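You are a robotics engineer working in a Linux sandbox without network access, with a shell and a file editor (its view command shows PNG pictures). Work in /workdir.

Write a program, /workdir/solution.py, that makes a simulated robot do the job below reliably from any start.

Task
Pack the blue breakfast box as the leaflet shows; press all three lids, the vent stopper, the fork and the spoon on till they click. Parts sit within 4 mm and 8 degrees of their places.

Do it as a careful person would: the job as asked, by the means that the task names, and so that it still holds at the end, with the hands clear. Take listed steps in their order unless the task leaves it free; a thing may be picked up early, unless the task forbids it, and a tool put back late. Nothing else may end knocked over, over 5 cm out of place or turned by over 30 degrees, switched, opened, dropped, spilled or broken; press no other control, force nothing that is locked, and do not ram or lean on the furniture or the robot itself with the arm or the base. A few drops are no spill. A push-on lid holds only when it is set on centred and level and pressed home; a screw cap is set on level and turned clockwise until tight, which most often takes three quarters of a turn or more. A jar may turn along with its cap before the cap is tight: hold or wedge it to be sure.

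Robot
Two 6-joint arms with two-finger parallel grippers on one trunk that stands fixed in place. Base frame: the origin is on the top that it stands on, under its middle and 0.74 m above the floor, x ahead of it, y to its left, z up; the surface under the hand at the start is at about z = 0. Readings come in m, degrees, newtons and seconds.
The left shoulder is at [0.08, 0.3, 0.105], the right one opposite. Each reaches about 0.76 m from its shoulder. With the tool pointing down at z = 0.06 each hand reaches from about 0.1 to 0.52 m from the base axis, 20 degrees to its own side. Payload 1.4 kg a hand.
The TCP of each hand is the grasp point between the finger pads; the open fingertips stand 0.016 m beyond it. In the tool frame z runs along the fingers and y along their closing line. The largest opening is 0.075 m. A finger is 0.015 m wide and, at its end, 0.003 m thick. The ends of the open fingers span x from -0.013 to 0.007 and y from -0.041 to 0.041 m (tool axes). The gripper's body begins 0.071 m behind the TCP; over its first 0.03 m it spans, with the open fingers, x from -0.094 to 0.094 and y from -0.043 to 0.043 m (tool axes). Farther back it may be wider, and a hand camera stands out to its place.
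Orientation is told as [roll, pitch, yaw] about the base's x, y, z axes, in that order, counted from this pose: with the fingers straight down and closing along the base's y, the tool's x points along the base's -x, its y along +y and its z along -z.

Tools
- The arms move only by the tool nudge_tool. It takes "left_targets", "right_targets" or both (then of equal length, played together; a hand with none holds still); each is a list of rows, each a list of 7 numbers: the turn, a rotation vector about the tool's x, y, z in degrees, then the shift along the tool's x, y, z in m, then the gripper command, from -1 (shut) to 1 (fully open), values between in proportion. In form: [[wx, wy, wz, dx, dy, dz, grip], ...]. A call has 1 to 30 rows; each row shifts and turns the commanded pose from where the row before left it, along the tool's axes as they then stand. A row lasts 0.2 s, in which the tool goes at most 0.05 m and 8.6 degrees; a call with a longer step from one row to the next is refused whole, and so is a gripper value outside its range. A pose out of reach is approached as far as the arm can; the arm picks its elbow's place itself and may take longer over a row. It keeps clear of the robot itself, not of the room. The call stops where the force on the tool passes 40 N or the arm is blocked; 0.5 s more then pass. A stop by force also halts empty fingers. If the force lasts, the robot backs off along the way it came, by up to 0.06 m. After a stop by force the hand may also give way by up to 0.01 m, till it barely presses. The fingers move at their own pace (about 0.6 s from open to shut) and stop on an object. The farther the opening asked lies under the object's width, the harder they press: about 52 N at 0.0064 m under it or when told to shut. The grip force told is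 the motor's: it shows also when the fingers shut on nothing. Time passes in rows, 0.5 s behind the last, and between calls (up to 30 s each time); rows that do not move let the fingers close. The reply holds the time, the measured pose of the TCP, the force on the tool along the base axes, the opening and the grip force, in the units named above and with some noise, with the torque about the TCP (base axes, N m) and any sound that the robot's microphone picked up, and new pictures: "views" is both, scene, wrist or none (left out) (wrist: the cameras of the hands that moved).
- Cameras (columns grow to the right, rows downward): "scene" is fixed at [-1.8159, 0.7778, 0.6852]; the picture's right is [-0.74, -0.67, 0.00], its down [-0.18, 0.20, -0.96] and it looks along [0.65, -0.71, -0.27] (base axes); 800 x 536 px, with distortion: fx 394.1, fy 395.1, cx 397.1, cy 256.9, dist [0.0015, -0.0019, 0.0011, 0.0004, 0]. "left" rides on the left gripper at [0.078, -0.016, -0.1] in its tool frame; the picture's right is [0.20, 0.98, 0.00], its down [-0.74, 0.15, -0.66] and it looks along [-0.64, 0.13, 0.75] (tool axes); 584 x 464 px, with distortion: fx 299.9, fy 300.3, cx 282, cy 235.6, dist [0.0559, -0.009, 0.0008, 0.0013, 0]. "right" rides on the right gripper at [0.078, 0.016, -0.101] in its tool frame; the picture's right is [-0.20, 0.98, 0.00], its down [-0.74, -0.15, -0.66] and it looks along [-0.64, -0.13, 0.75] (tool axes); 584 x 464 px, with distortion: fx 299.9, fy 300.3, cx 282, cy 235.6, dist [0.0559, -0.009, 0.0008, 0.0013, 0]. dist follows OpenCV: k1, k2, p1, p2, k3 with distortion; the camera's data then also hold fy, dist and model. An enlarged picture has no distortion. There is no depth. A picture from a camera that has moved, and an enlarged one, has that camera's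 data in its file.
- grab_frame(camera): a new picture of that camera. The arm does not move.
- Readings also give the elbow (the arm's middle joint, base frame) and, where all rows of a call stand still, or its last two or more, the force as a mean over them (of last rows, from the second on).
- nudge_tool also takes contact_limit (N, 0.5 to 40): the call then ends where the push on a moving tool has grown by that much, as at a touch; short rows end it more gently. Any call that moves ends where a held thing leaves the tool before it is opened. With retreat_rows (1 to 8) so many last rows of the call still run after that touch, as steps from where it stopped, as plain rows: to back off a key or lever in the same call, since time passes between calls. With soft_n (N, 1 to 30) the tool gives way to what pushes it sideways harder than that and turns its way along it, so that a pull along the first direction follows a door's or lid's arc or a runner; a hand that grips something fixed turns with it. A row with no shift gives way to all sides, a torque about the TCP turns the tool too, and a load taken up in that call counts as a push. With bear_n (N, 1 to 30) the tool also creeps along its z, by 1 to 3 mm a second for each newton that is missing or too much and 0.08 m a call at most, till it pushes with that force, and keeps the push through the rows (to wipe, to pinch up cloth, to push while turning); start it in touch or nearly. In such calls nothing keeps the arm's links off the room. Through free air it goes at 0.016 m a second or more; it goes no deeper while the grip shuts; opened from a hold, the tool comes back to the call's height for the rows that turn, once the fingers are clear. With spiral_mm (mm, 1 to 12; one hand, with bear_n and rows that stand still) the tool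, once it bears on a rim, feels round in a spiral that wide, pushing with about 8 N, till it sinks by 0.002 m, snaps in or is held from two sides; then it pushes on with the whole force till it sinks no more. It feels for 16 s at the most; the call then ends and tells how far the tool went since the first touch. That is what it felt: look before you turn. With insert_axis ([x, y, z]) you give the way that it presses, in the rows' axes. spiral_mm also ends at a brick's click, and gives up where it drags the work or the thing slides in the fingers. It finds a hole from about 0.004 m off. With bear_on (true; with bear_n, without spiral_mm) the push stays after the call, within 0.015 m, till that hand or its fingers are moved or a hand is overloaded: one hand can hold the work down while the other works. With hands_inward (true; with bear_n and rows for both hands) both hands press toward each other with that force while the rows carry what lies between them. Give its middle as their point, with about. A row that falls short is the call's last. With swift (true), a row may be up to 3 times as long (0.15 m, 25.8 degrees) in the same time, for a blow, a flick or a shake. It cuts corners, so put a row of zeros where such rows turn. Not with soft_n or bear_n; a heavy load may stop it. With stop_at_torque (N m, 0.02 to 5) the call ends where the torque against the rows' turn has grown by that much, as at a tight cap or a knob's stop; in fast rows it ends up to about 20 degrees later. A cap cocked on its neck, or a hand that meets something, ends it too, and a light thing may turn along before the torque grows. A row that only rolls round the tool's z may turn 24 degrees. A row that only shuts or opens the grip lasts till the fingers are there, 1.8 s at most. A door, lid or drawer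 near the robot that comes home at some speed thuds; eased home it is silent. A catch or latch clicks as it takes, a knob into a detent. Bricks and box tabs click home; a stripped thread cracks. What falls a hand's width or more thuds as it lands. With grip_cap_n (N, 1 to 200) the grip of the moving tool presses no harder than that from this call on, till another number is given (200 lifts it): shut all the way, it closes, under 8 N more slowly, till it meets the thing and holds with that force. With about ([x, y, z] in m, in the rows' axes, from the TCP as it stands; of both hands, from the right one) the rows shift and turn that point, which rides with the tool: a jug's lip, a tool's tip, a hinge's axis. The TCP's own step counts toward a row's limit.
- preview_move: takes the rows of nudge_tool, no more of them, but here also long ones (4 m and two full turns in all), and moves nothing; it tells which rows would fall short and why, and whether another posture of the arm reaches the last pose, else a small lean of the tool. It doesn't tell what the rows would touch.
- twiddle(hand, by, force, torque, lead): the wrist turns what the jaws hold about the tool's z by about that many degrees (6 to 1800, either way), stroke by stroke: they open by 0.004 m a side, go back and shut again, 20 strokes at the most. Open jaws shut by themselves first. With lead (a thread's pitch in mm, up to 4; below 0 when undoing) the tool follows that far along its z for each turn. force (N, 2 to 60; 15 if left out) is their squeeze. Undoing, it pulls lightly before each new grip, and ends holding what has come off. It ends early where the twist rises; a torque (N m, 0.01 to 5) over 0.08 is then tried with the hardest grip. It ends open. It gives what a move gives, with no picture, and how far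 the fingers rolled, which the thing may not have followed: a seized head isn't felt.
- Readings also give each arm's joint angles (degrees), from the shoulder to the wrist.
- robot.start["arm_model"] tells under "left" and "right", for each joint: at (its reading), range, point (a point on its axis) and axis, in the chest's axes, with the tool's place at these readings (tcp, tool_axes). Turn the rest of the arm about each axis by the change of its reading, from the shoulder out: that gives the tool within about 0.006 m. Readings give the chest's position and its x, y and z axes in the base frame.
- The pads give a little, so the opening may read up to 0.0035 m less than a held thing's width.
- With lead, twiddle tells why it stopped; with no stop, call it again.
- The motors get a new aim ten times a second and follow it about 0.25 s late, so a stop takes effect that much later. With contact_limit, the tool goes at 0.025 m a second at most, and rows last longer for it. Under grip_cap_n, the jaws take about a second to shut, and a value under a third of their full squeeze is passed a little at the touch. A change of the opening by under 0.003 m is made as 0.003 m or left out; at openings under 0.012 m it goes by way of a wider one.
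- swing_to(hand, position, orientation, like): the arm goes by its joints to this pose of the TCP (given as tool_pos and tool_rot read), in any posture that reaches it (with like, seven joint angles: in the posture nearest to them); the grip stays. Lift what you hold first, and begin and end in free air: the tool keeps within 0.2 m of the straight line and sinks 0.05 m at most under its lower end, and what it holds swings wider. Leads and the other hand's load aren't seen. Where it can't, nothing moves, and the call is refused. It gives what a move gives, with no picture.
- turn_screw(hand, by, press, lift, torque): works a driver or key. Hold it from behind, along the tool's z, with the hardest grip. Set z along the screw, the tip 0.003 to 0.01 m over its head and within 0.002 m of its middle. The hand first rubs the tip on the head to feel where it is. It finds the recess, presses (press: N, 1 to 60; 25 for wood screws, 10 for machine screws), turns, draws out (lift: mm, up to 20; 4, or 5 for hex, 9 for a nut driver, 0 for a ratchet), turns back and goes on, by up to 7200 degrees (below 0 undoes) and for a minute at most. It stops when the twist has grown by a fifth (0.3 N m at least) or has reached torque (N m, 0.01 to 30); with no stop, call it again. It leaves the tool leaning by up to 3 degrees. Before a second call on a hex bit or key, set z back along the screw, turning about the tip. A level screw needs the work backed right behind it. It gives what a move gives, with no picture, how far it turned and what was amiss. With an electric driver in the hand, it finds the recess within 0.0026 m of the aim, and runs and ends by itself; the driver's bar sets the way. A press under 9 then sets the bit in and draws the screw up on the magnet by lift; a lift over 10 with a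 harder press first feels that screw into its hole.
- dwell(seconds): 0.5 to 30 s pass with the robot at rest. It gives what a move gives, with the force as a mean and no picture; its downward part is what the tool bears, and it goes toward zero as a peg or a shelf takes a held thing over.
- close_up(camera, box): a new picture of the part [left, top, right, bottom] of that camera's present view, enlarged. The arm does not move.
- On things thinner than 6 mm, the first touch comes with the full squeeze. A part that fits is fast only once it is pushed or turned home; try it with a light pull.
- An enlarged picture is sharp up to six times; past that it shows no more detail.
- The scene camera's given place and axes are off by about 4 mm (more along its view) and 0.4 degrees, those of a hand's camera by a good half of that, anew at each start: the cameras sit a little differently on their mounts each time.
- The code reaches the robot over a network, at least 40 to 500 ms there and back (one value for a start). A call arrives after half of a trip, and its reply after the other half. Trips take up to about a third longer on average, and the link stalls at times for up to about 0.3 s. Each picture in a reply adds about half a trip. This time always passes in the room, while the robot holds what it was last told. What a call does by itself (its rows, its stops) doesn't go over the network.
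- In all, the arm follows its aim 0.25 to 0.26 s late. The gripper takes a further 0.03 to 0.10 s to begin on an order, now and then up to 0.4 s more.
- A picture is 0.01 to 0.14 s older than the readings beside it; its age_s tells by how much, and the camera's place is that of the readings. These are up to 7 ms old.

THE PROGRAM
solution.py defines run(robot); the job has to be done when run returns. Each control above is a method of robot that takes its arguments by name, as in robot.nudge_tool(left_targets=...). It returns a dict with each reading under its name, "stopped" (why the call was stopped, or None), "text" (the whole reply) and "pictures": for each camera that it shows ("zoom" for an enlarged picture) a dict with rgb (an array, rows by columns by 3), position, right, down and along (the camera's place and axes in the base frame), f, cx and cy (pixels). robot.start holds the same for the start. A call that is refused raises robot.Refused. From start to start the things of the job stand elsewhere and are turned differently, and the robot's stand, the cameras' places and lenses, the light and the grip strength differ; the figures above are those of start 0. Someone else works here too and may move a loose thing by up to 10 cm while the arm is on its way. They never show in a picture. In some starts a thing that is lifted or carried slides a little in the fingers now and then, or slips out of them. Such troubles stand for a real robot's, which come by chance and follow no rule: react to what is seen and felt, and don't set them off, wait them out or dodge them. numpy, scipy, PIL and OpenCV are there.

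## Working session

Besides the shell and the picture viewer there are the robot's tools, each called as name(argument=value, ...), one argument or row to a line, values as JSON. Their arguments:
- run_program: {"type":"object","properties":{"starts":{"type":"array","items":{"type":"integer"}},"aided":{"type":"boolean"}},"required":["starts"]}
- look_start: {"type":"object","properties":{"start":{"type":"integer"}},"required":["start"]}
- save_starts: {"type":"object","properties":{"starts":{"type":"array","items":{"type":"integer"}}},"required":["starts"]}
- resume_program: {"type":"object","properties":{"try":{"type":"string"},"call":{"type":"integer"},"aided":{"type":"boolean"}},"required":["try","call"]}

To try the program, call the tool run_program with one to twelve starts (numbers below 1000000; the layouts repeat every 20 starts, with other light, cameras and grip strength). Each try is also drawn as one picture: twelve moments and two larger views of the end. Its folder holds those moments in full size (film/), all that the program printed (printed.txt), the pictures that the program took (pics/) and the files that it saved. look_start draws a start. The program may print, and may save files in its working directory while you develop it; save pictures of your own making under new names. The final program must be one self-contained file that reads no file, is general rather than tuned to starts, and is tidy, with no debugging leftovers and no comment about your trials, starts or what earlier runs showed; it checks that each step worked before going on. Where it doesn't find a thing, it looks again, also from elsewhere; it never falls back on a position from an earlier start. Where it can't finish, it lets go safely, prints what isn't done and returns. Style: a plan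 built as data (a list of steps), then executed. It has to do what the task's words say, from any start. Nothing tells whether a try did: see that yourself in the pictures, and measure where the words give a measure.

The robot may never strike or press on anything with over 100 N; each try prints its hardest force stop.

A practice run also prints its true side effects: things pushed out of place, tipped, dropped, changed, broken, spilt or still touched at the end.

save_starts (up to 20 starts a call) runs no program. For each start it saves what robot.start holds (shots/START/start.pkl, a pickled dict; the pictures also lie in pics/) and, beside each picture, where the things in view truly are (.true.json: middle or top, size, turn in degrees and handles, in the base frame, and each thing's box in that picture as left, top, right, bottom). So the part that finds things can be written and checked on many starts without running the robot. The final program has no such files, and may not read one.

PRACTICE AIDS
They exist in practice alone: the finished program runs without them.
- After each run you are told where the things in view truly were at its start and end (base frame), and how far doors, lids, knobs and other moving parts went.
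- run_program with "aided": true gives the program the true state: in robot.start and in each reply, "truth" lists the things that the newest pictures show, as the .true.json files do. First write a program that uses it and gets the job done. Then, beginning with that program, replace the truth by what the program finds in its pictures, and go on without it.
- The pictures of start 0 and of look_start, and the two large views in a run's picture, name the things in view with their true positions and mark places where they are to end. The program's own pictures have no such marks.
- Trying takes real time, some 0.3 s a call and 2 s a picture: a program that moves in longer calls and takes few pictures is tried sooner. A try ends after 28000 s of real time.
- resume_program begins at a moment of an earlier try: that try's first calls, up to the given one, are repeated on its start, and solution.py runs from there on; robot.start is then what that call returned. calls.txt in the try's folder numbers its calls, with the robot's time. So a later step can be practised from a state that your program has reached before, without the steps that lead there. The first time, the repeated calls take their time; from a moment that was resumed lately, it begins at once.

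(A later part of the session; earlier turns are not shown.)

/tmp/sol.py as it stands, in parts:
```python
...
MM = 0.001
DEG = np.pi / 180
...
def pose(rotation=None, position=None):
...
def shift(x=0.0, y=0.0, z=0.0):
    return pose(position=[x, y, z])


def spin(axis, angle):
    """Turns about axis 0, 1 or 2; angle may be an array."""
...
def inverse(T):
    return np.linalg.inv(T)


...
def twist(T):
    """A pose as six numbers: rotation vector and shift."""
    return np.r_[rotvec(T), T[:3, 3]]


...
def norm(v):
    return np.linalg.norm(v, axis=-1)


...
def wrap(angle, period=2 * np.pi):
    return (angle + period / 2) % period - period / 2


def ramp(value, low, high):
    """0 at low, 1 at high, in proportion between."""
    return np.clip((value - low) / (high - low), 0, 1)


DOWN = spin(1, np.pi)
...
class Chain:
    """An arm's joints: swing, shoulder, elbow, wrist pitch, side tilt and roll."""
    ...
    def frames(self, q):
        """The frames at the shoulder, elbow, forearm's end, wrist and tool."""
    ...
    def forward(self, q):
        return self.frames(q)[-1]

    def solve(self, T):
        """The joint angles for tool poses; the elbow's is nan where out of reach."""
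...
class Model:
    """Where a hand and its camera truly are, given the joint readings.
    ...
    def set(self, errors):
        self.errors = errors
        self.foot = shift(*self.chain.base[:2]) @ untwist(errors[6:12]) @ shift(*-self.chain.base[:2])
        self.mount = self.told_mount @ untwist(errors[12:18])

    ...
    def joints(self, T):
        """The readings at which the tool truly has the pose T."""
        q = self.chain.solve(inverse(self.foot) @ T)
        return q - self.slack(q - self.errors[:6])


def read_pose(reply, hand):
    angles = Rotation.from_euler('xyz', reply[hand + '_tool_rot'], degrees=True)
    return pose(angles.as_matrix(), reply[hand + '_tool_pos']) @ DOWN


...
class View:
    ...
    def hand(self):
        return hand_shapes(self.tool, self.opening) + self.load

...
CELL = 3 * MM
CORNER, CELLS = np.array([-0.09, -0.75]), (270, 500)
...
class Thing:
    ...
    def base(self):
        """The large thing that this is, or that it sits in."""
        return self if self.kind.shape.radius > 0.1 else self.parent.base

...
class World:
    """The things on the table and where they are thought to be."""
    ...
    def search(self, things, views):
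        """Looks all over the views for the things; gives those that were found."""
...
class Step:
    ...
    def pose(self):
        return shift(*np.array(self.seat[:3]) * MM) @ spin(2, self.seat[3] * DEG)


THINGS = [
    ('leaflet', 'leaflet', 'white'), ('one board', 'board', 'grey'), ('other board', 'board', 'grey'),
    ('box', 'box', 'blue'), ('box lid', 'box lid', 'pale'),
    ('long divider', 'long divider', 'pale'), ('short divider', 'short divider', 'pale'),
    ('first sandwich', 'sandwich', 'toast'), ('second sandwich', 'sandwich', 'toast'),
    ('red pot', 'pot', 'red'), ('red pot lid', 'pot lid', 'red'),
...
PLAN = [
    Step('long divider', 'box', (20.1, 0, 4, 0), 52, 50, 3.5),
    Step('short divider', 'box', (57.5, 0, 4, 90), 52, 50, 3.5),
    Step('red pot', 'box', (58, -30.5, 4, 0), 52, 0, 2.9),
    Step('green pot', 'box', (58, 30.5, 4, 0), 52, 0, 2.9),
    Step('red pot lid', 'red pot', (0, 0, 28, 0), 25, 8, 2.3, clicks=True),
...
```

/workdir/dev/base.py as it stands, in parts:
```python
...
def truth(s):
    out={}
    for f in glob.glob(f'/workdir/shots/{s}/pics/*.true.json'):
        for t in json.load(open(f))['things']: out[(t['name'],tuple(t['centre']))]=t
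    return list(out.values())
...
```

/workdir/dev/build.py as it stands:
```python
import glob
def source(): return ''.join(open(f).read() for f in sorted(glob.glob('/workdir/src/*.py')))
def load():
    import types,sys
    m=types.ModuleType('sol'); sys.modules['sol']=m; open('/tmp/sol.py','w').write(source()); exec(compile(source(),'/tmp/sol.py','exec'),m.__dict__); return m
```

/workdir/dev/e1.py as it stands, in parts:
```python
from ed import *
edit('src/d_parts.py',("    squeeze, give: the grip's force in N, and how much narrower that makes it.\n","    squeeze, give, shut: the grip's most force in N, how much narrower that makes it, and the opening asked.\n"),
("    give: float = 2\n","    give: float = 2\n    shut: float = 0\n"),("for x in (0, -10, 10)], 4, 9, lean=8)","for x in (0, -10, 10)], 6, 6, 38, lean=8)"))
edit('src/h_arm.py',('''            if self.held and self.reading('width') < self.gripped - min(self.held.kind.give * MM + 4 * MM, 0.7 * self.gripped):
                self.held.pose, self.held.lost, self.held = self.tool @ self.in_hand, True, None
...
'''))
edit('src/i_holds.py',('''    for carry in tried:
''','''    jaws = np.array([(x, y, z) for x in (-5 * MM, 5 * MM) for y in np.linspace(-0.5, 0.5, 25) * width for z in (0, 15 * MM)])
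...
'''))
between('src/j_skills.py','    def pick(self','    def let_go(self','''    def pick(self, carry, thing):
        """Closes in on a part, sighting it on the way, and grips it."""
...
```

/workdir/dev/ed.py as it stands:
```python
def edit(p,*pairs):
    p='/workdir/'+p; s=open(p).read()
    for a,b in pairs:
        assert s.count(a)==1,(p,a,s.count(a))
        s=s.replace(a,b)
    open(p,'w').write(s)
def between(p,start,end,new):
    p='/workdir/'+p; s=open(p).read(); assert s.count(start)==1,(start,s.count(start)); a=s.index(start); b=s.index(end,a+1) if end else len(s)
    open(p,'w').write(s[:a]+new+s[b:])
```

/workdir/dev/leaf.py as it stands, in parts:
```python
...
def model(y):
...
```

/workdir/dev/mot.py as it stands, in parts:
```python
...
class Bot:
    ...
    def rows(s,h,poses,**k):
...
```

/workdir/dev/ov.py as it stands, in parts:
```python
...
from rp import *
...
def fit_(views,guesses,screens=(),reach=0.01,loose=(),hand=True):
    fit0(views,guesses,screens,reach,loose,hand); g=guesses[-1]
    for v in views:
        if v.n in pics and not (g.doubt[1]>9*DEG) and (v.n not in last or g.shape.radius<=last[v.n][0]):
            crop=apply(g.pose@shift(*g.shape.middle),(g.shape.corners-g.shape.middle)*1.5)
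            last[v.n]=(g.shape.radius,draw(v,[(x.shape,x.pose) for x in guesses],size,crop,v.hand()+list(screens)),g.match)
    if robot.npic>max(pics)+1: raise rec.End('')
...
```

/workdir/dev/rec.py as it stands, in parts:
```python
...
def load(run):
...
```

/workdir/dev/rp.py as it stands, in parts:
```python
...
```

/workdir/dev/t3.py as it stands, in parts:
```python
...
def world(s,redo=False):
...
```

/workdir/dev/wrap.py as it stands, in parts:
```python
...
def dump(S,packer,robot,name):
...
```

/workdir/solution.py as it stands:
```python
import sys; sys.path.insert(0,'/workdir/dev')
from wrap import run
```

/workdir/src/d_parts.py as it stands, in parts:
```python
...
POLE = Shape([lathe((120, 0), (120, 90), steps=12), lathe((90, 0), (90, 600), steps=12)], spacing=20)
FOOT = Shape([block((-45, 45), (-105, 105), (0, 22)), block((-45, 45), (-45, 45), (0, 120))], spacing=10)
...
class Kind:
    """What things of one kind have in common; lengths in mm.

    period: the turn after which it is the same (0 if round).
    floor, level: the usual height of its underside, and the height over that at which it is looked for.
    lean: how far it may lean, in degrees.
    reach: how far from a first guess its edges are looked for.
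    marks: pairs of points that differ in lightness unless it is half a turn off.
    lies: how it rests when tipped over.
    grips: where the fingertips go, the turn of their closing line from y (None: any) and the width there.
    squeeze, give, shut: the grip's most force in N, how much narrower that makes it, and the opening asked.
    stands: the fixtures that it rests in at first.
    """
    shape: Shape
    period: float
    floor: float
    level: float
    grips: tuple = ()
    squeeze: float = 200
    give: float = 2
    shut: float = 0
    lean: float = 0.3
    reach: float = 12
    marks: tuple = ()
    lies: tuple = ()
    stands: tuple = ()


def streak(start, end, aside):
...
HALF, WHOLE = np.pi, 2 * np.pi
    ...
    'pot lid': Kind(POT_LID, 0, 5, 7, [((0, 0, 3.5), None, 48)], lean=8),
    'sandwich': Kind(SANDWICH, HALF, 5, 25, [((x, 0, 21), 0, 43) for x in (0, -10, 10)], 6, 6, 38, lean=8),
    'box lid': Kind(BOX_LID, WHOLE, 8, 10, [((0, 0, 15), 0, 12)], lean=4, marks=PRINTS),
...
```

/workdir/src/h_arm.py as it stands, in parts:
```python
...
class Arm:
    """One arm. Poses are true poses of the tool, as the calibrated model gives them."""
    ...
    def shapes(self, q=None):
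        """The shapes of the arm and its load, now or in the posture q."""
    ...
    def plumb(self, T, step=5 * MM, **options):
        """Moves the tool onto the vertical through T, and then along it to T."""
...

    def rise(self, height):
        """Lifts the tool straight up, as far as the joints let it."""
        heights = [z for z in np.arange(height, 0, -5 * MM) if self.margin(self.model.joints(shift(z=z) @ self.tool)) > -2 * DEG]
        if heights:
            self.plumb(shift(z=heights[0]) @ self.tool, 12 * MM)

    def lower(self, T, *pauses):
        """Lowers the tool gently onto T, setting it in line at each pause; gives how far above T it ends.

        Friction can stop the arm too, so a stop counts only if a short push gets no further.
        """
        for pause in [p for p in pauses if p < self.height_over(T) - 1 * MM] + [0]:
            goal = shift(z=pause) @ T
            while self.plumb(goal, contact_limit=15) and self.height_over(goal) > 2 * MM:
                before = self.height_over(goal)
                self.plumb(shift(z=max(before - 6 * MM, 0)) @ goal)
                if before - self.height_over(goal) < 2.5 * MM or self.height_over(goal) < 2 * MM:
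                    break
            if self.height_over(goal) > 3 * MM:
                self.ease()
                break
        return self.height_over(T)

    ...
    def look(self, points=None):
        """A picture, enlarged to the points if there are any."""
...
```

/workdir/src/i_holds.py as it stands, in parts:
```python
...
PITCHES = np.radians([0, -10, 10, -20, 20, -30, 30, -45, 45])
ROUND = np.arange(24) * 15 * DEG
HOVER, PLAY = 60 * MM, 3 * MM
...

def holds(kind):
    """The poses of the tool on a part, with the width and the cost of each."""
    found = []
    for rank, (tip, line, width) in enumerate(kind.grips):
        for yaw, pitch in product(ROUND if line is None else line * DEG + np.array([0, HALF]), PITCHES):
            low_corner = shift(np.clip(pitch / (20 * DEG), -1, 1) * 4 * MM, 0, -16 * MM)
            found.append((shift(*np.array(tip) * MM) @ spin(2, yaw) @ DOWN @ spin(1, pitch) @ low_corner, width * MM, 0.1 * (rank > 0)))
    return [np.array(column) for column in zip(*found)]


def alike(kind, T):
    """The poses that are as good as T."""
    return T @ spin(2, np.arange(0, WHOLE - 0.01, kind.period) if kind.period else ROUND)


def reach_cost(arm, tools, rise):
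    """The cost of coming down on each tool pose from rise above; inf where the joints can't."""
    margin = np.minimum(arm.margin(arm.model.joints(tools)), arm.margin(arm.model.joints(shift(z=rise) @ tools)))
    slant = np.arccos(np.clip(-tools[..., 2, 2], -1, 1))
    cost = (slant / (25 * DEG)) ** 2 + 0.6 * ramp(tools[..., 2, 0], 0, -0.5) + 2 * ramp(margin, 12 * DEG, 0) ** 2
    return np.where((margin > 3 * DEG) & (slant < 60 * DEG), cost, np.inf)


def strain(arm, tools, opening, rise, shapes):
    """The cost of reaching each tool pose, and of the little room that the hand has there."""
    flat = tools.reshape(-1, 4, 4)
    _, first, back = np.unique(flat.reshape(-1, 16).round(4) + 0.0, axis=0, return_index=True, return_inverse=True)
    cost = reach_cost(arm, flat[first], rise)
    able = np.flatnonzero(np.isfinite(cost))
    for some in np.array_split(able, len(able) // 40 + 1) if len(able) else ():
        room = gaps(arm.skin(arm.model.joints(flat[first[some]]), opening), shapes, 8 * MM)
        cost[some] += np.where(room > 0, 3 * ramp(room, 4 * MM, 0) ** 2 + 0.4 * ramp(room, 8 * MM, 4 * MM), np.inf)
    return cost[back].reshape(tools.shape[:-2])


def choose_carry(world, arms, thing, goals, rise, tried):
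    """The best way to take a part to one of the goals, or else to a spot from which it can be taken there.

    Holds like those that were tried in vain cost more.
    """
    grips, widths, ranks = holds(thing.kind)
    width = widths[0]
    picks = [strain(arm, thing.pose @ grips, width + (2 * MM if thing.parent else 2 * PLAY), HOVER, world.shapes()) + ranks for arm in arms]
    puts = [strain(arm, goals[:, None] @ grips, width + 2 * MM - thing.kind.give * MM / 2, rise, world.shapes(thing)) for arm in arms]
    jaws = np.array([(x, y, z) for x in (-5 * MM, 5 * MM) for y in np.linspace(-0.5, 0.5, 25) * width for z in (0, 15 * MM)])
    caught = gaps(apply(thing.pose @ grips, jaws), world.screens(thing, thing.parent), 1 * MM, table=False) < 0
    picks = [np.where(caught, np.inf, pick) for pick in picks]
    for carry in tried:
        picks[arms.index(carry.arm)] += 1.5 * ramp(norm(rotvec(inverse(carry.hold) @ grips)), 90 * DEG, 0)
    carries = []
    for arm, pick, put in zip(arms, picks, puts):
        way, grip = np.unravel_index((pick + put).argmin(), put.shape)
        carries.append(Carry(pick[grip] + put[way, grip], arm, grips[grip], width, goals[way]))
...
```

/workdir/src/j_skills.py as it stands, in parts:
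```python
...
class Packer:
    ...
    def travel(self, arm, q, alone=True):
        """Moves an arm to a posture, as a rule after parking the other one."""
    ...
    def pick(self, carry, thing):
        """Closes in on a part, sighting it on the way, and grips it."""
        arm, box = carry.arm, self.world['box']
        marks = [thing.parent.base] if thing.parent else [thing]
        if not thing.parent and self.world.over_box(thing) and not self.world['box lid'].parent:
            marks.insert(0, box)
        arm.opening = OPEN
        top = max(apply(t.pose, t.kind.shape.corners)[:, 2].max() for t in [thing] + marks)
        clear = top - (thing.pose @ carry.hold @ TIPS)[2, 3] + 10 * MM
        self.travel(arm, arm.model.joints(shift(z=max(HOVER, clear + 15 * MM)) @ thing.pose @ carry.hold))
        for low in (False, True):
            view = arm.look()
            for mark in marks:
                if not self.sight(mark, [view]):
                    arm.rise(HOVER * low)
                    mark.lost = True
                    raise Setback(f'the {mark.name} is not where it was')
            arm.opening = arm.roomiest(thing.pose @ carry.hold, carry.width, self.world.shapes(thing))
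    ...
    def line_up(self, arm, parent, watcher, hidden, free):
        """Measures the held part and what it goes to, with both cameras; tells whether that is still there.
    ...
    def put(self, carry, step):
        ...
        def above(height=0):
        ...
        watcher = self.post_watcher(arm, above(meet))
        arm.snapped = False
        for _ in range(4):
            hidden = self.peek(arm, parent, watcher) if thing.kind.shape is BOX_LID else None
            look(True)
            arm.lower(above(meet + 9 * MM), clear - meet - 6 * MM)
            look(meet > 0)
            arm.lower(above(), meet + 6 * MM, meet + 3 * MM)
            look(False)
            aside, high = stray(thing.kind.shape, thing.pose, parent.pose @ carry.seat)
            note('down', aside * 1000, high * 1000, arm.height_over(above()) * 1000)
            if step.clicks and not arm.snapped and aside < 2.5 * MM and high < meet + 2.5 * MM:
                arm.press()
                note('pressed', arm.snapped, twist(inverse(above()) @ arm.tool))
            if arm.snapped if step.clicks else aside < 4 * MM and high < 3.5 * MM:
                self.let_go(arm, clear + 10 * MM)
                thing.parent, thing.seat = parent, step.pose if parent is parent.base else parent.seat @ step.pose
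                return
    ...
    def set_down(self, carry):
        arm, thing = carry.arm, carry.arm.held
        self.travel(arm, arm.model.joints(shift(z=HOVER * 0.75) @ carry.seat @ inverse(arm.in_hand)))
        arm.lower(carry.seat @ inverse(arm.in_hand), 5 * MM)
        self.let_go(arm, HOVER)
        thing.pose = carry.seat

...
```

View /workdir/v/a.png

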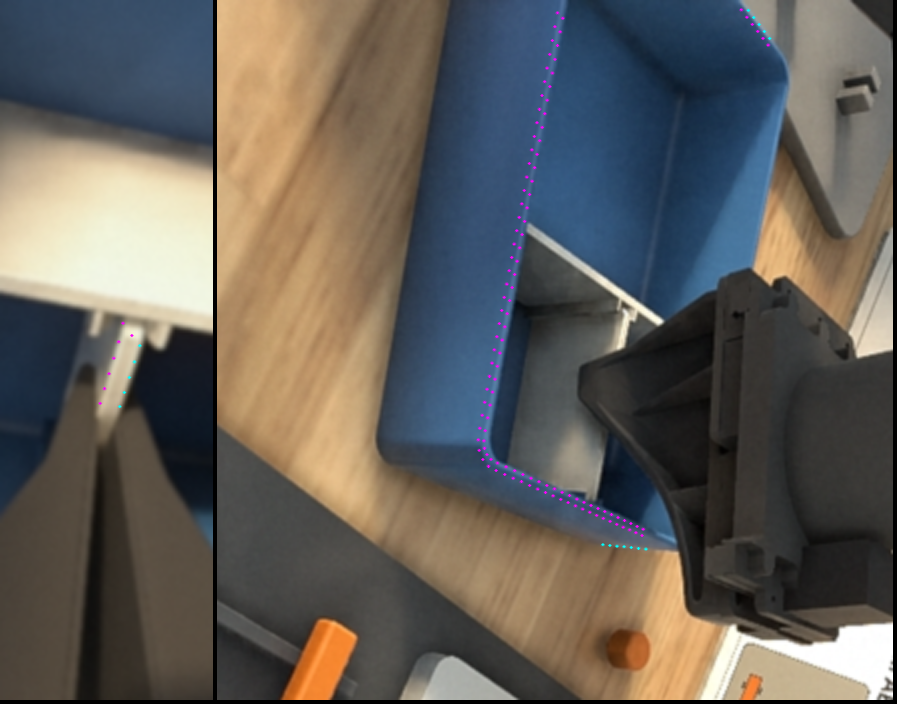

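View /workdir/runs/016_start4/film.png

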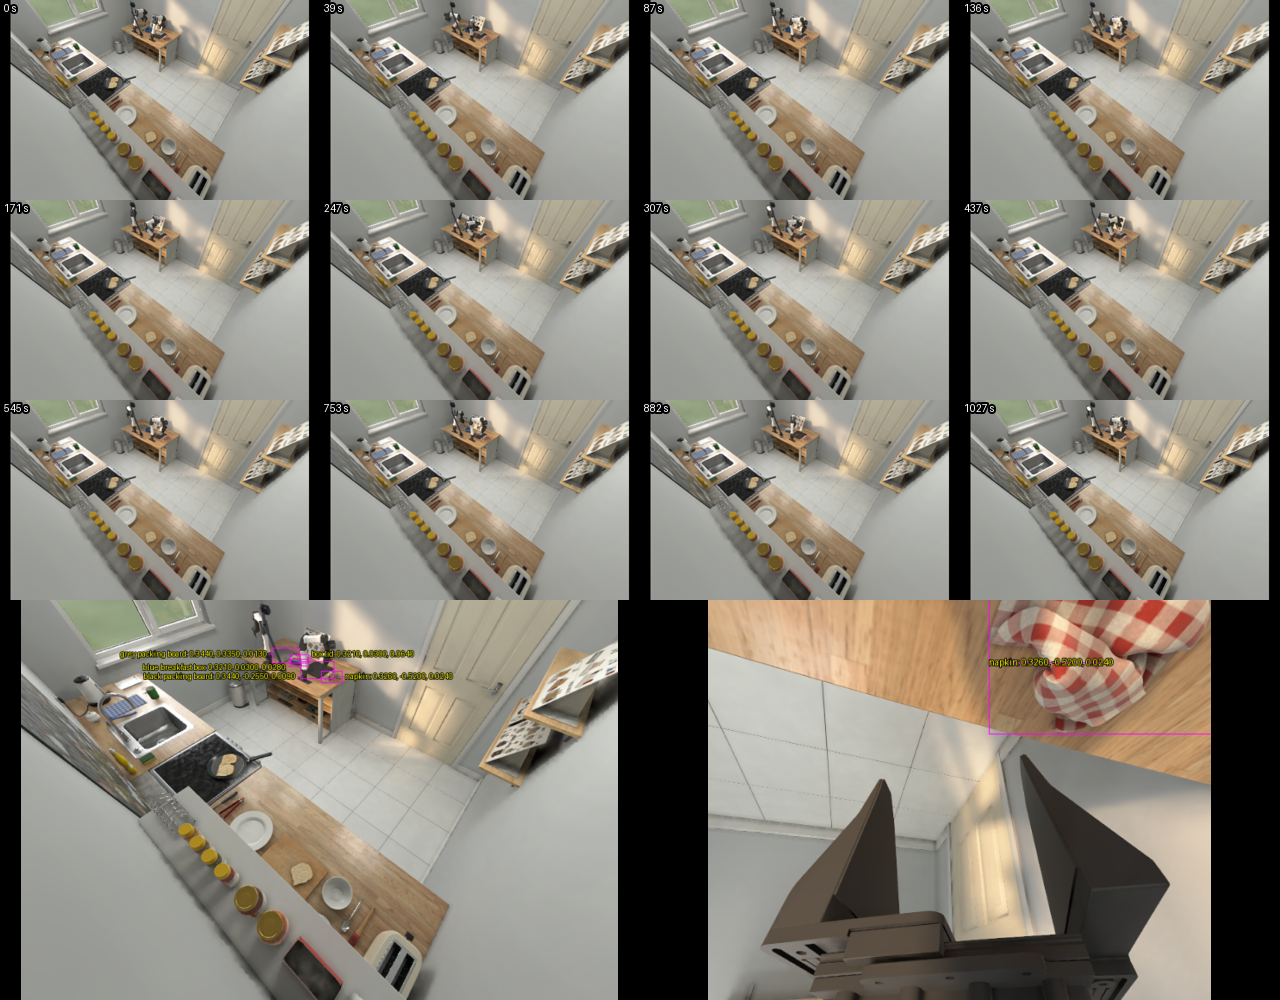

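```bash
cd /workdir; sed -i 's/g=guesses\[-1\]$/g=guesses[0 if os.environ.get("BIG") else -1]/; s/(v.n not in last or g.shape.radius<=last\[v.n\]\[0\])/(v.n not in last or (g.shape.radius>=last[v.n][0] if os.environ.get("BIG") else g.shape.radius<=last[v.n][0]))/' dev/ov.py; BIG=1 ./py ov.py 016_start4 63 700 30 32;  ./py - <<'EOF'
from base import *
for run in sorted(glob.glob('/workdir/runs/01[46]*')):
    st,calls=rec.load(run)
    M={h:Model(st,h) for h in HANDS}
    for n,(name,k,r) in enumerate(calls,1):
        if not isinstance(r,dict): continue
        for key,v in r.items():
            if ('out of reach' in key and 'body' in str(v)) or (key=='stopped' and v and 'body' in v):
                h='left' if 'left_targets' in k else 'right'; ch=M[h].chain; q=ch.solve(read_pose(r,h)); F=ch.frames(q)
                print(run[-10:],n,h[0],np.degrees(q).round(),'el',(F[1][:3,3]*1000).round(),'end',(F[2][:3,3]*1000).round(),'wr',(F[3][:3,3]*1000).round(),'tcp',(F[4][:3,3]*1000).round(),'x',F[4][:3,0].round(1))
EOF
```

```text
end 
{30: np.float64(0.96), 32: np.float64(0.53)}
016_start2 331 r [-31. -13. 136.  65.   5. -23.] el [  26. -279.  362.] end [ 230. -402.  280.] wr [ 222. -397.  206.] tcp [ 153. -393.   49.] x [-1.   0.1  0.2]
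016_start2 333 r [-31. -13. 136.  64.   5. -23.] el [  26. -279.  362.] end [ 230. -402.  278.] wr [ 222. -397.  205.] tcp [ 153. -393.   47.] x [-1.   0.1  0.2]
016_start2 338 r [-31. -13. 136.  65.   5. -23.] el [  25. -279.  362.] end [ 230. -401.  279.] wr [ 222. -396.  206.] tcp [ 153. -392.   49.] x [-1.   0.1  0.2]
016_start2 340 r [-31. -13. 136.  65.   5. -23.] el [  25. -279.  362.] end [ 230. -401.  279.] wr [ 222. -396.  206.] tcp [ 153. -392.   49.] x [-1.   0.1  0.2]
016_start2 345 r [-31. -13. 136.  64.   5. -23.] el [  26. -280.  362.] end [ 230. -401.  278.] wr [ 222. -397.  205.] tcp [ 154. -393.   47.] x [-1.   0.1  0.1]
016_start2 347 r [-31. -13. 136.  64.   5. -23.] el [  26. -279.  362.] end [ 230. -401.  279.] wr [ 222. -397.  205.] tcp [ 154. -393.   47.] x [-1.   0.1  0.1]
016_start4 242 l [-115.  -26.  136.   73.    1.   78.] el [100. 388. 342.] end [ -5. 160. 314.] wr [ -3. 163. 240.] tcp [ 41. 162.  74.] x [ 1.  -0.2 -0. ]
016_start4 244 l [-115.  -26.  136.   73.    1.   78.] el [100. 388. 342.] end [ -4. 160. 314.] wr [ -3. 163. 240.] tcp [ 41. 162.  74.] x [ 1.  -0.2 -0. ]
016_start4 250 l [-81. -30. 139.  75.   1. -98.] el [ 42. 410. 334.] end [ 82. 162. 312.] wr [ 81. 166. 238.] tcp [ 33. 162.  73.] x [-1.  -0.3  0. ]
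016_start4 252 l [-81. -30. 140.  73.   1. -98.] el [ 43. 410. 334.] end [ 81. 162. 307.] wr [ 81. 166. 233.] tcp [ 33. 162.  68.] x [-1.  -0.3  0. ]
016_start4 257 l [-87. -20. 133.  70.   1. -44.] el [ 56. 369. 354.] end [ 69. 120. 312.] wr [ 69. 125. 238.] tcp [ 33. 164.  75.] x [-0.7  0.7  0.1]
016_start4 259 l [-87. -20. 133.  70.   1. -44.] el [ 56. 368. 354.] end [ 69. 120. 311.] wr [ 69. 124. 237.] tcp [ 33. 164.  74.] x [-0.7  0.7  0.1]
016_start4 264 l [-112.  -21.  134.   70.    1.   52.] el [ 88. 370. 351.] end [ -5. 138. 312.] wr [ -3. 142. 238.] tcp [ 40. 164.  74.] x [1.  0.3 0. ]
016_start4 266 l [-112.  -21.  134.   70.    1.   52.] el [ 87. 370. 351.] end [ -4. 138. 312.] wr [ -3. 142. 239.] tcp [ 40. 164.  74.] x [1.  0.3 0. ]
016_start4 271 l [-115.  -29.  138.   75.    1.   93.] el [105. 398. 336.] end [ -1. 170. 314.] wr [  1. 174. 241.] tcp [ 42. 162.  74.] x [ 0.9 -0.5 -0. ]
016_start4 273 l [-115.  -29.  138.   75.    1.   93.] el [106. 398. 336.] end [ -1. 170. 314.] wr [  1. 174. 240.] tcp [ 41. 162.  74.] x [ 0.9 -0.5 -0. ]
016_start4 276 l [-107.  -29.  127.   85.    1.   47.] el [ 91. 401. 337.] end [ 17. 162. 360.] wr [ 18. 166. 286.] tcp [ 58. 195. 121.] x [0.9 0.4 0. ]
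016_start4 280 l [-87. -19. 132.  70.   1. -44.] el [ 57. 367. 354.] end [ 68. 118. 313.] wr [ 68. 123. 239.] tcp [ 33. 163.  75.] x [-0.7  0.7  0.1]
016_start4 282 l [-87. -19. 133.  70.   1. -44.] el [ 57. 368. 354.] end [ 68. 119. 312.] wr [ 68. 124. 238.] tcp [ 33. 163.  74.] x [-0.7  0.7  0. ]
016_start4 288 r [ 85.  36.  78.  65. -11. 106.] el [  74. -126.  319.] end [ 94. 122. 274.] wr [ 94. 124. 200.] tcp [ 23. 145.  45.] x [-0.9  0.3  0.2]
```

View /workdir/v/a.png

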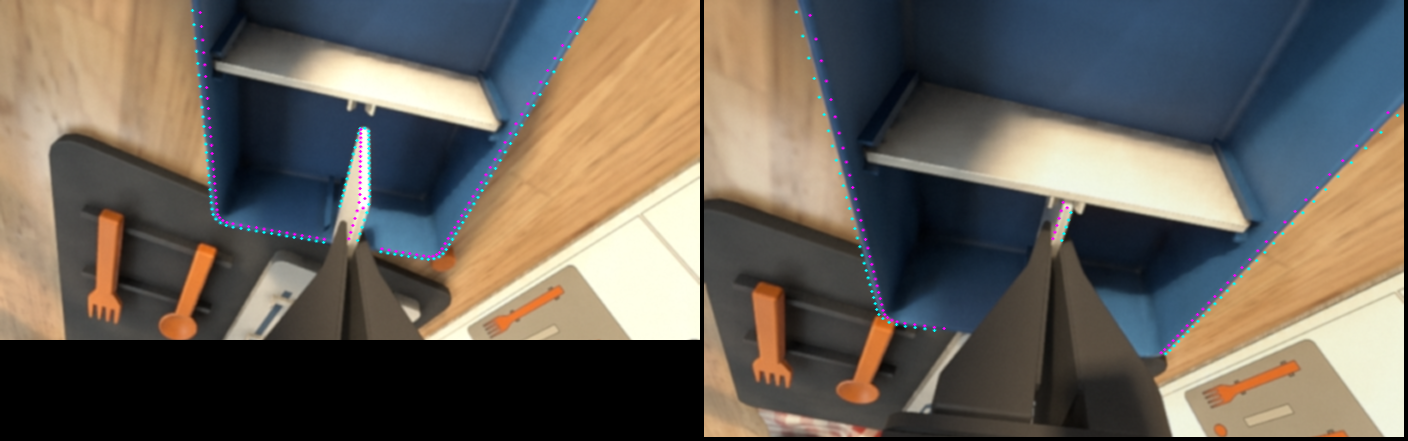

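```bash
cd /workdir; ./py - <<'EOF'
from ed import *
edit('src/j_skills.py',("""            look(False)
            aside, high""","""            self.line_up(arm, parent, watcher, hidden, False)
            parent.base.lost = False
            aside, high"""),
("self.travel(arm, arm.model.joints(shift(z=max(HOVER, clear + 15 * MM)) @ thing.pose @ carry.hold))",
 "self.travel(arm, arm.model.joints(arm.above(thing.pose @ carry.hold, max(HOVER, clear + 15 * MM))))"),
("self.travel(arm, arm.model.joints(shift(z=HOVER * 0.75) @ carry.seat @ inverse(arm.in_hand)))",
 "self.travel(arm, arm.model.joints(arm.above(carry.seat @ inverse(arm.in_hand), HOVER * 0.75)))"))
between('src/h_arm.py','    def rise(self','    def lower(self','''    def above(self, T, height):
        """The pose T lifted by this height, or as far as the joints let it."""
        poses = np.array([shift(z=z) @ T for z in np.arange(height, -5 * MM, -5 * MM).clip(0)])
        return poses[np.argmax(np.r_[self.margin(self.model.joints(poses[:-1])) > 0, True])]

    def rise(self, height):
        self.plumb(self.above(self.tool, max(height, 1 * MM)), 12 * MM)

''')
between('src/i_holds.py','def holds(kind)','def alike','''def holds(kind):
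    """The poses of the tool on a part, with the width and the cost of each."""
    found = []
    for rank, (tip, line, width) in enumerate(kind.grips):
        for yaw, pitch, roll in product(ROUND if line is None else line * DEG + np.array([0, HALF]), PITCHES, np.radians(kind.rolls)):
            low_corner = shift(np.clip(pitch / (20 * DEG), -1, 1) * 4 * MM, 0, -16 * MM)
            found.append((shift(*np.array(tip) * MM) @ spin(2, yaw) @ DOWN @ spin(0, roll) @ spin(1, pitch) @ low_corner,
                          width * MM, 0.1 * (rank > 0) + abs(roll) / (4 * DEG)))
    return [np.array(column) for column in zip(*found)]


''')
between('src/i_holds.py','def reach_cost','def strain','''def reach_cost(arm, tools, rise):
    """The cost of coming down on each tool pose from rise above; inf where the joints can't."""
    margin = np.minimum(arm.margin(arm.model.joints(tools)), arm.margin(arm.model.joints(shift(z=rise) @ tools)))
    cramped = arm.margin(arm.model.joints(shift(z=HOVER) @ tools)) < 3 * DEG
    slant = np.arccos(np.clip(-tools[..., 2, 2], -1, 1))
    palm = (inverse(arm.model.foot) @ tools)[..., :3, :] @ [0, 0, -0.1, 1]
    shoulder = norm(np.abs(palm) - np.abs(arm.model.chain.base))
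    cost = ((slant / (25 * DEG)) ** 2 + 0.6 * ramp(tools[..., 2, 0], 0, -0.5) + 2 * ramp(margin, 12 * DEG, 0) ** 2
            + cramped + 2 * ramp(shoulder, 0.19, 0.16) + 2 * ramp(norm(palm[..., :2]), 0.16, 0.13))
    return np.where((margin > 3 * DEG) & (slant < 60 * DEG) & (shoulder > 0.16), cost, np.inf)


''')
edit('src/i_holds.py',("2 * PLAY), HOVER, world.shapes()) + ranks","2 * PLAY), HOVER if thing.parent else HOVER / 2, world.shapes()) + ranks"),
 ("    jaws = np","    puts = [put + ranks for put in puts]\n    jaws = np"))
edit('src/d_parts.py',("    stands: tuple = ()\n","    stands: tuple = ()\n    rolls: tuple = (0,)\n"),("6, 6, 38, lean=8)","6, 6, 38, lean=8, rolls=(0, -8, 8, -16, 16))"))
EOF
cat > dev/t4.py <<'EOF'
"""Plans all carries of the 20 layouts from the truth."""
from base import *
NM={'blue breakfast box':'box','green dip pot':'green pot','red dip pot':'red pot','orange vent stopper':'stopper','orange fork':'fork','orange spoon':'spoon','black packing board':'one board','grey packing board':'other board'}
def world_of(s):
    st=pickle.load(open(f'/workdir/shots/{s}/start.pkl','rb'))
    class R: start=st
    arms=[Arm(R,h) for h in HANDS]; W=World(THINGS); n=0
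    for a in arms: e=a.model.errors.copy(); e[6:12]=0; a.model.set(e)
    for t in truth(s):
        name=NM.get(t['name'],t['name'])
        if name=='toasted sandwich': name=('first sandwich','second sandwich')[n%2]; n+=1
        if name not in W.things: continue
        th=W[name]; yaw=t['yaw']*DEG+(np.pi/2 if name in('short divider','leaflet') else 0)
        if name=='leaflet': yaw=wrap(yaw,np.pi)
        R_=spin(2,yaw)@(spin(1,np.pi/2) if t['tilt']>60 else np.eye(4))
        th.pose=shift(*t['centre'])@R_@shift(*-th.kind.shape.middle)
        if 'board' in name: th.pose[2,3]=0
    W.fixtures=[(POLE,np.eye(4))]+[(FOOT,shift(*a.model.chain.base[:2])) for a in arms]+[(sh,t.pose@T) for t in W.things.values() if t.pose is not None for sh,T in t.kind.stands]
    x,y=np.meshgrid(np.arange(CELLS[0])*CELL+CORNER[0],np.arange(CELLS[1])*CELL+CORNER[1]); W.bare=((x>0.05)&(x<0.55)&(abs(y)<0.55)).astype(np.uint8)
    return W,arms
if __name__=='__main__':
  for s in map(int,sys.argv[1:]):
    W,arms=world_of(s); out=[]
    for st in PLAN:
        th,par=W[st.part],W[st.into]
        if th.pose is None: out.append('?'); th.pose=par.pose@st.pose; continue
        t=time.time(); c=choose_carry(W,arms,th,alike(th.kind,par.pose@st.pose),(st.clear+15)*MM,[])
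        out.append('%s%.1f%s'%(c.arm.hand[0],c.cost,'R'*c.relay)); th.pose=par.pose@st.pose
    print(s,*out,flush=True)
EOF
(./py t4.py 0 1 2 3 4 5 6 7 8 9 > /tmp/a.txt &  ./py t4.py 10 11 12 13 14 15 16 17 18 19 > /tmp/b.txt; wait); cat /tmp/a.txt /tmp/b.txt
```

```text
0 l2.1 r2.0 l3.3 r2.3 l2.2 ? l2.2 r2.4 r1.3 ? r2.6 r1.7
1 l1.6 ? l2.1 linf r4.8 l2.1 l1.6 l3.6 r1.3 ? r1.7 r3.1
2 l2.3 r2.6 l3.7 r3.4 l3.3 ? l1.9 r2.5 r1.3 ? r4.3 r1.7
3 l1.6 l2.0 l5.8R linf l7.9R l2.2 l1.4 l1.8 r1.3 ? linf r2.4
4 l1.6 ? ? l2.3 ? l1.6 l1.4 l1.5 r2.4 r1.4 ? ?
5 l2.8 r2.2 l3.6 l3.7R r4.5 ? l2.5 l3.2 r1.3 ? l10.2 r1.7
6 l0.9 l1.5 l1.6 l2.2 l1.1 l1.3 l5.6 l1.6 r6.2R ? l0.9 l0.9
7 l1.5 l1.3 l2.1 l2.3 l3.3 l2.1 l1.4 l1.4 r1.3 r1.8 r1.7 r3.1
8 l2.8 r1.6 l3.7 l3.7R r1.1 l3.7R l2.4 l2.7 r0.6 ? r6.1R r1.7
9 l4.7 r1.3 l3.4R r2.2 l3.5R l3.7R r3.9 l2.8 r0.6 r1.3 r1.8 r1.7
10 l1.9 l2.6 l2.5 r5.8 r1.9 ? l1.5 l2.4 r1.3 ? r2.2 r3.1
11 l2.8 r2.2 l3.7 r2.2 r3.1 l3.7R l2.5 l3.3 r1.3 ? r3.2 r1.7
12 l1.5 ? l2.1 l3.9 l4.2 l2.1 l1.4 l2.5 r2.7 r1.5 l3.1 l4.5
13 l1.2 l0.9 l1.6 l2.2 l1.1 l1.4 l2.5 l3.4 r5.7R l1.3 l1.7 l1.7
14 l1.5 l1.7 l5.8R l3.5 r5.9 l2.1 l1.4 l1.4 r14.8R ? l7.1 r2.4
15 l1.5 ? l1.8 l2.2 l7.2R l2.1 l2.5 l1.4 r2.7 ? r3.1 r4.0R
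16 l2.8 r1.8 l3.7 r2.2 l3.3 ? l2.5 l3.5 r0.6 ? r1.8 r1.7
17 l2.2 r1.7 l6.3R r6.9 l5.8R ? l1.7 l2.9 r0.6 r2.8 l10.2 r2.6
18 l2.8 r2.6 ? r2.7 l3.5 l3.7R l2.6 l4.7 r1.3 ? r2.6 r1.7
19 l3.1 r1.3 l3.9 l3.7R l3.7 l3.7R l1.9 l2.5 r0.6 r1.7 r2.1 r1.7
```

```bash
cd /workdir; cp solution.py dev/stub.py; cat > dev/probe.py <<'EOF'
import pickle,numpy as np,build
def run(robot):
    S=build.load(); arm=S.Arm(robot,'left'); ch=arm.model.chain; out=[]
    now=S.read_pose(robot.start,'left'); rng=np.random.default_rng(int(robot.start['left_tool_pos'][0]*1e4))
    while len(out)<260:
        phi=rng.uniform(-115,60)*S.DEG; z=rng.uniform(0.015,0.1); yaw=rng.uniform(-np.pi,np.pi); pitch=rng.choice([0,0,10,-10,20,-20,30,-30])*S.DEG
        path=np.array([S.shift(*ch.base[:2],z)@S.spin(2,phi)@S.shift(r)@S.spin(2,yaw)@S.DOWN@S.spin(1,pitch) for r in np.arange(0.22,0.075,-0.006)])
        m=arm.margin(ch.solve(path))
        if m[:12].min()<3*S.DEG: continue
        path=path[:np.argmax(np.r_[m<2*S.DEG,True])]
        q0=ch.solve(path[0]); pre=ch.forward(np.linspace(arm.q,q0,6)[1:-1]); P=list(pre)+list(path); rows=[]; last=now
        for T in P:
            x=S.twist(S.inverse(last)@T); rows.append([*np.degrees(x[:3]).tolist(),*x[3:].tolist(),1]); last=T
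        try: r=robot.preview_move(left_targets=rows)
        except robot.Refused as e: print(e); continue
        out.append((np.array(P),{k:v for k,v in r.items() if k!='pictures'}))
    pickle.dump(out,open('probe.pkl','wb'))
    for P,r in out[:3]: print(len(P),str(r)[:700])
EOF
printf "import sys; sys.path.insert(0,'/workdir/dev')\nfrom probe import run\n" > solution.py
```

```text
(no output)
```

run_program(
  starts=[0],
)

```text
start 0: the program ran to its end; ended at 109 s after 260 calls; force stops 0; side effects: none; picture: runs/017_start0/film.png
truly, at the start (base frame, m): blue breakfast box middle [0.306, -0.043, 0.028], turned -97.0 degrees; long divider middle [0.404, 0.128, 0.033], turned -90.0 degrees; short divider middle [0.259, 0.13, 0.033], turned 0.0 degrees; green dip pot middle [0.135, 0.151, 0.018], turned -166.0 degrees; red dip pot middle [0.234, 0.295, 0.028], turned -90.0 degrees; toasted sandwich middle [0.501, 0.359, 0.024], turned -55.0 degrees; toasted sandwich middle [0.173, 0.007, 0.016], turned -111.0 degrees; red pot lid middle [0.291, 0.379, 0.015], turned -117.0 degrees; box lid middle [0.461, -0.399, 0.026], turned -171.0 degrees; orange fork middle [0.234, -0.309, 0.023], turned -90.0 degrees; orange spoon middle [0.294, -0.308, 0.023], turned -90.0 degrees; black packing board middle [0.344, -0.355, 0.009], turned -90.0 degrees; grey packing board middle [0.344, 0.235, 0.013], turned -90.0 degrees; white salad board middle [0.316, -0.36, -0.158], turned -90.0 degrees; beech toast board middle [0.316, 0.22, -0.137], turned -90.0 degrees; leaflet middle [0.609, -0.066, 0.133], turned -91.0 degrees
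truly, at the end (base frame, m): blue breakfast box middle [0.306, -0.043, 0.028], turned -97.0 degrees; long divider middle [0.404, 0.128, 0.033], turned -90.0 degrees; short divider middle [0.259, 0.13, 0.033], turned 0.0 degrees; green dip pot middle [0.135, 0.151, 0.018], turned -166.0 degrees; red dip pot middle [0.234, 0.295, 0.028], turned -90.0 degrees; toasted sandwich middle [0.501, 0.359, 0.024], turned -55.0 degrees; toasted sandwich middle [0.173, 0.007, 0.016], turned -111.0 degrees; red pot lid middle [0.291, 0.379, 0.015], turned -117.0 degrees; box lid middle [0.461, -0.399, 0.026], turned -171.0 degrees; orange fork middle [0.234, -0.309, 0.023], turned -90.0 degrees; orange spoon middle [0.294, -0.308, 0.023], turned -90.0 degrees; black packing board middle [0.344, -0.355, 0.009], turned -90.0 degrees; grey packing board middle [0.344, 0.235, 0.013], turned -90.0 degrees; white salad board middle [0.316, -0.36, -0.158], turned -90.0 degrees; beech toast board middle [0.316, 0.22, -0.137], turned -90.0 degrees; leaflet middle [0.609, -0.066, 0.133], turned -91.0 degrees
29 {'stopped': None, 'text': "left hand would fall short: row 25, 26, 27, 28, 29 (row 25: the arm would meet the robot's body; short by 0.004 m and 0.0 degrees; no clear posture reaches the last pose from here)", 'left hand would fall short': "row 25, 26, 27, 28, 29 (row 25: the arm would meet the robot's body; short by 0.004 m and 0.0 degrees; no clear posture reaches the last pose from here)"}
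29 {'stopped': None, 'text': "left hand would fall short: row 22, 23, 24, 25, 26, 27, 28, 29 (row 22: the arm would meet the robot's body; short by 0.006 m and 0.0 degrees; no clear posture reaches the last pose from here)", 'left hand would fall short': "row 22, 23, 24, 25, 26, 27, 28, 29 (row 22: the arm would meet the robot's body; short by 0.006 m and 0.0 degrees; no clear posture reaches the last pose from here)"}
28 {'stopped': None, 'text': "left hand would fall short: row 22, 23, 24, 25, 26, 27, 28 (row 22: the arm would meet the robot's body; short by 0.009 m and 0.0 degrees; no clear posture reaches the last pose from here)", 'left hand would fall short': "row 22, 23, 24, 25, 26, 27, 28 (row 22: the arm would meet the robot's body; short by 0.009 m and 0.0 degrees; no clear posture reaches the last pose from here)"}
```

```bash
cd /workdir; cp dev/stub.py solution.py; cat > dev/t5.py <<'EOF'
from base import *
import re
st=pickle.load(open('/workdir/shots/0/start.pkl','rb')); ch=Chain(st,'left')
D=pickle.load(open('/workdir/runs/017_start0/probe.pkl','rb')); B=[];OK=[]
for P,r in D:
    m=re.search(r"row (\d+): the arm would meet the robot's body; short by ([\d.]+)",r['text'])
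    if m and int(m[1])>5:
        i=int(m[1])-1; T=P[i].copy(); T[:3,3]+=(P[i-1]-P[i])[:3,3]/0.006*min(float(m[2]),0.006); B.append(T); OK+=list(P[4:i-1])
    elif 'fall short' not in r['text']: OK+=list(P[4:])
B=np.array(B); OK=np.array(OK); print(len(B),len(OK))
q=ch.solve(B); rel=B[:,:3,3]-ch.base; r=norm(rel[:,:2])*1000; phi=np.degrees(np.arctan2(rel[:,1],rel[:,0]))
loc=spin(2,-np.radians(phi))@B; yaw=np.degrees(np.arctan2(loc[:,1,0],loc[:,0,0])); lean=loc[:,:2,2]
for i in np.lexsort((yaw,phi//45))[::3]: print('phi%4.0f z%3.0f xdir%5.0f lean%s r%4.0f'%(phi[i],B[i,2,3]*1000,yaw[i],lean[i].round(1),r[i]),np.degrees(q[i]).round())
EOF
./py t5.py
```

```text
215 3286
phi -93 z 96 xdir -140 lean[0.3 0.2] r  94 [-100.  -49.  139.   76.  -14.  -45.]
phi-102 z 76 xdir  -97 lean[-0.  -0.3] r 118 [-65. -18. 137.  75.  14. -45.]
phi-101 z 87 xdir  -65 lean[-0.  0.] r 130 [-81. -36. 138.  78.  -0. -95.]
phi -47 z 29 xdir -168 lean[-0.5 -0.1] r  93 [-40.   6. 135.  69.   3.  -5.]
phi -65 z 56 xdir -155 lean[0.5 0.2] r 136 [-76. -51. 151.  56. -17. -33.]
phi -82 z 66 xdir -145 lean[0.4 0.3] r 116 [-100.  -53.  148.   66.  -24.  -49.]
phi -89 z 75 xdir -137 lean[0.3 0.2] r 129 [-94. -41. 141.  65. -15. -46.]
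phi -90 z 39 xdir -132 lean[-0.1 -0.1] r 142 [-74. -10. 136.  62.   5. -32.]
phi -81 z 77 xdir -122 lean[-0.2 -0.3] r 104 [-53. -14. 134.  77.  10. -28.]
phi -73 z 57 xdir -100 lean[0.1 0.3] r 148 [-79. -28. 140.  67. -20. -86.]
phi -65 z 63 xdir  -95 lean[0.  0.5] r 136 [ -83.  -27.  139.   76.  -29. -106.]
phi -54 z 37 xdir  -88 lean[-0.   0.5] r 148 [ -71.  -20.  142.   69.  -28. -111.]
phi -83 z 64 xdir  -71 lean[-0.  0.] r 158 [-67. -27. 139.  68.  -0. -93.]
phi -60 z 19 xdir  -64 lean[-0.  0.] r 154 [ -44.  -27.  149.   57.   -0. -100.]
phi -83 z 49 xdir  -60 lean[-0.  0.] r 165 [ -68.  -27.  142.   65.   -0. -105.]
phi -46 z 54 xdir   65 lean[0.2 0.5] r 190 [-85. -13. 143.  57. -29.  75.]
phi -60 z 52 xdir   76 lean[0.1 0.3] r 160 [-95. -18. 142.  63. -19.  68.]
phi -73 z 93 xdir  102 lean[-0.1  0.5] r 220 [-99.   8. 114.  77. -23.  48.]
phi -80 z 59 xdir  120 lean[ 0. -0.] r 154 [-93. -19. 135.  64.   0.  48.]
phi -59 z 65 xdir  142 lean[ 0. -0.] r 135 [-68. -21. 136.  66.   0.  29.]
phi -82 z 92 xdir  159 lean[ 0.2 -0.1] r 135 [-84. -31. 134.  68.   3.  19.]
phi -68 z 39 xdir  171 lean[-0.3  0.1] r 124 [-72.   1. 131.  68.  -2.   5.]
phi -31 z 18 xdir -161 lean[0.2 0.1] r 148 [-29. -24. 147.  47.  -3. -17.]
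phi -24 z 95 xdir -136 lean[0. 0.] r  98 [-10. -32. 134.  78.  -0. -31.]
phi -39 z 41 xdir -117 lean[-0.2 -0.3] r 104 [ -9. -11. 141.  67.  11. -31.]
phi -35 z 99 xdir  -93 lean[0.  0.2] r 116 [-28. -36. 134.  80. -10. -79.]
phi -11 z 70 xdir  -87 lean[-0.  0.] r 124 [  9. -33. 140.  72.  -0. -73.]
phi -36 z 64 xdir  -76 lean[ 0.1 -0.5] r 130 [ 14. -16. 144.  71.  24. -51.]
phi -16 z 44 xdir  -59 lean[ 0.1 -0.1] r 154 [ 12. -30. 147.  62.  10. -93.]
phi -30 z 82 xdir  -50 lean[ 0.3 -0.4] r 172 [ 15. -30. 146.  66.  30. -85.]
phi -35 z 80 xdir   72 lean[-0. -0.] r 129 [-55. -35. 139.  76.   0.  88.]
phi -38 z 59 xdir   83 lean[0.  0.2] r 128 [-69. -28. 143.  69.  -9.  66.]
phi  -0 z 86 xdir   96 lean[-0.   0.3] r 116 [-38. -19. 136.  78. -14.  44.]
phi -17 z 40 xdir  109 lean[ 0.1 -0.3] r 139 [-11. -32. 146.  62.  19.  76.]
phi -11 z 50 xdir  120 lean[ 0.2 -0.3] r 136 [ -5. -35. 145.  62.  18.  64.]
phi -12 z 18 xdir  125 lean[-0.2  0.3] r 111 [-37.  -5. 142.  61. -10.  28.]
phi -25 z 23 xdir  137 lean[ 0.4 -0.3] r 124 [ -7. -48. 156.  56.  26.  57.]
phi -10 z 39 xdir  145 lean[-0.1  0.1] r 134 [-22.  -9. 136.  63.  -4.  23.]
phi  -8 z 40 xdir  166 lean[ 0. -0.] r 160 [-11. -12. 135.  57.   0.  11.]
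phi  -9 z 45 xdir  170 lean[-0.2  0. ] r 136 [-13.  -7. 133.  65.  -1.   7.]
phi -21 z 77 xdir  174 lean[ 0. -0.] r 135 [-23. -20. 132.  68.   0.   4.]
phi  25 z 41 xdir -173 lean[0.5 0.1] r 202 [ 23. -34. 149.  34.  -5.  -8.]
phi  20 z 41 xdir -158 lean[-0.3 -0.1] r  82 [ 32. -10. 140.  69.   3. -10.]
phi  12 z 19 xdir -151 lean[0.2 0.1] r 121 [ 15. -33. 151.  53.  -4. -26.]
phi  22 z 74 xdir -144 lean[-0.3 -0.2] r  82 [ 42. -14. 136.  78.   6. -15.]
phi  19 z 72 xdir -139 lean[0. 0.] r  94 [ 32. -32. 140.  73.  -0. -28.]
phi  36 z 88 xdir -131 lean[0. 0.] r 100 [ 50. -32. 136.  76.  -0. -35.]
phi  43 z 56 xdir -124 lean[0.2 0.3] r 130 [ 37. -38. 145.  64. -18. -61.]
phi   5 z 87 xdir -102 lean[0.1 0.5] r 124 [ -16.  -33.  136.   81.  -30. -101.]
phi  20 z 56 xdir  -82 lean[-0.  0.] r 130 [ 40. -32. 143.  69.  -0. -79.]
phi  15 z 79 xdir  -76 lean[ 0.  -0.2] r 124 [ 49. -32. 140.  75.   9. -71.]
phi  19 z 47 xdir  -75 lean[-0.  0.] r 136 [ 38. -31. 145.  66.  -0. -86.]
phi  37 z 34 xdir  -64 lean[-0.  0.] r 147 [ 54. -30. 147.  63.  -0. -99.]
phi   7 z 43 xdir  -62 lean[ 0.2 -0.3] r 148 [ 48. -27. 150.  62.  20. -77.]
phi  12 z 49 xdir   58 lean[0.2 0.3] r 154 [-27. -29. 149.  62. -20.  83.]
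phi  36 z 32 xdir   70 lean[0.1 0.2] r 136 [  5. -29. 150.  61. -10.  78.]
phi  30 z 98 xdir   79 lean[-0.  -0.2] r 117 [ 23. -36. 134.  83.  10.  94.]
phi  24 z 49 xdir   83 lean[-0.  -0.3] r 130 [ 30. -29. 142.  72.  19. 105.]
phi  40 z 53 xdir   87 lean[-0. -0.] r 130 [ 21. -31. 143.  67.   0.  74.]
phi  19 z 88 xdir   94 lean[ 0. -0.] r 117 [ -1. -33. 136.  77.   0.  66.]
phi  30 z 22 xdir  115 lean[-0.2  0.5] r 100 [ -6.   1. 142.  64. -14.  26.]
phi  24 z 97 xdir  124 lean[ 0. -0.] r 106 [  9. -31. 133.  78.   0.  40.]
phi   5 z 47 xdir  146 lean[ 0.4 -0.3] r 160 [ 17. -41. 150.  49.  21.  41.]
phi  35 z 27 xdir  149 lean[-0.4  0.3] r 106 [ 19.   8. 134.  68.  -7.  13.]
phi  28 z 72 xdir  160 lean[-0.3  0.1] r 100 [ 18.  -8. 131.  77.  -3.   9.]
phi  55 z 81 xdir -174 lean[0.2 0. ] r 140 [ 55. -30. 135.  64.  -1.  -5.]
phi  55 z 70 xdir -125 lean[0.1 0.1] r 130 [ 60. -32. 139.  67.  -8. -49.]
phi  55 z 81 xdir -100 lean[0.1 0.3] r 124 [ 48. -35. 138.  76. -20. -87.]
phi  58 z 28 xdir  -83 lean[-0.   0.2] r 154 [ 63. -24. 145.  60. -10. -92.]
phi  51 z 69 xdir  124 lean[ 0.1 -0.1] r 122 [ 46. -35. 140.  68.   8.  50.]
phi  45 z 72 xdir  130 lean[ 0.2 -0.3] r 123 [ 51. -41. 142.  67.  16.  54.]
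phi  48 z 18 xdir  174 lean[ 0.2 -0. ] r 189 [ 48. -13. 140.  43.   1.   6.]
```

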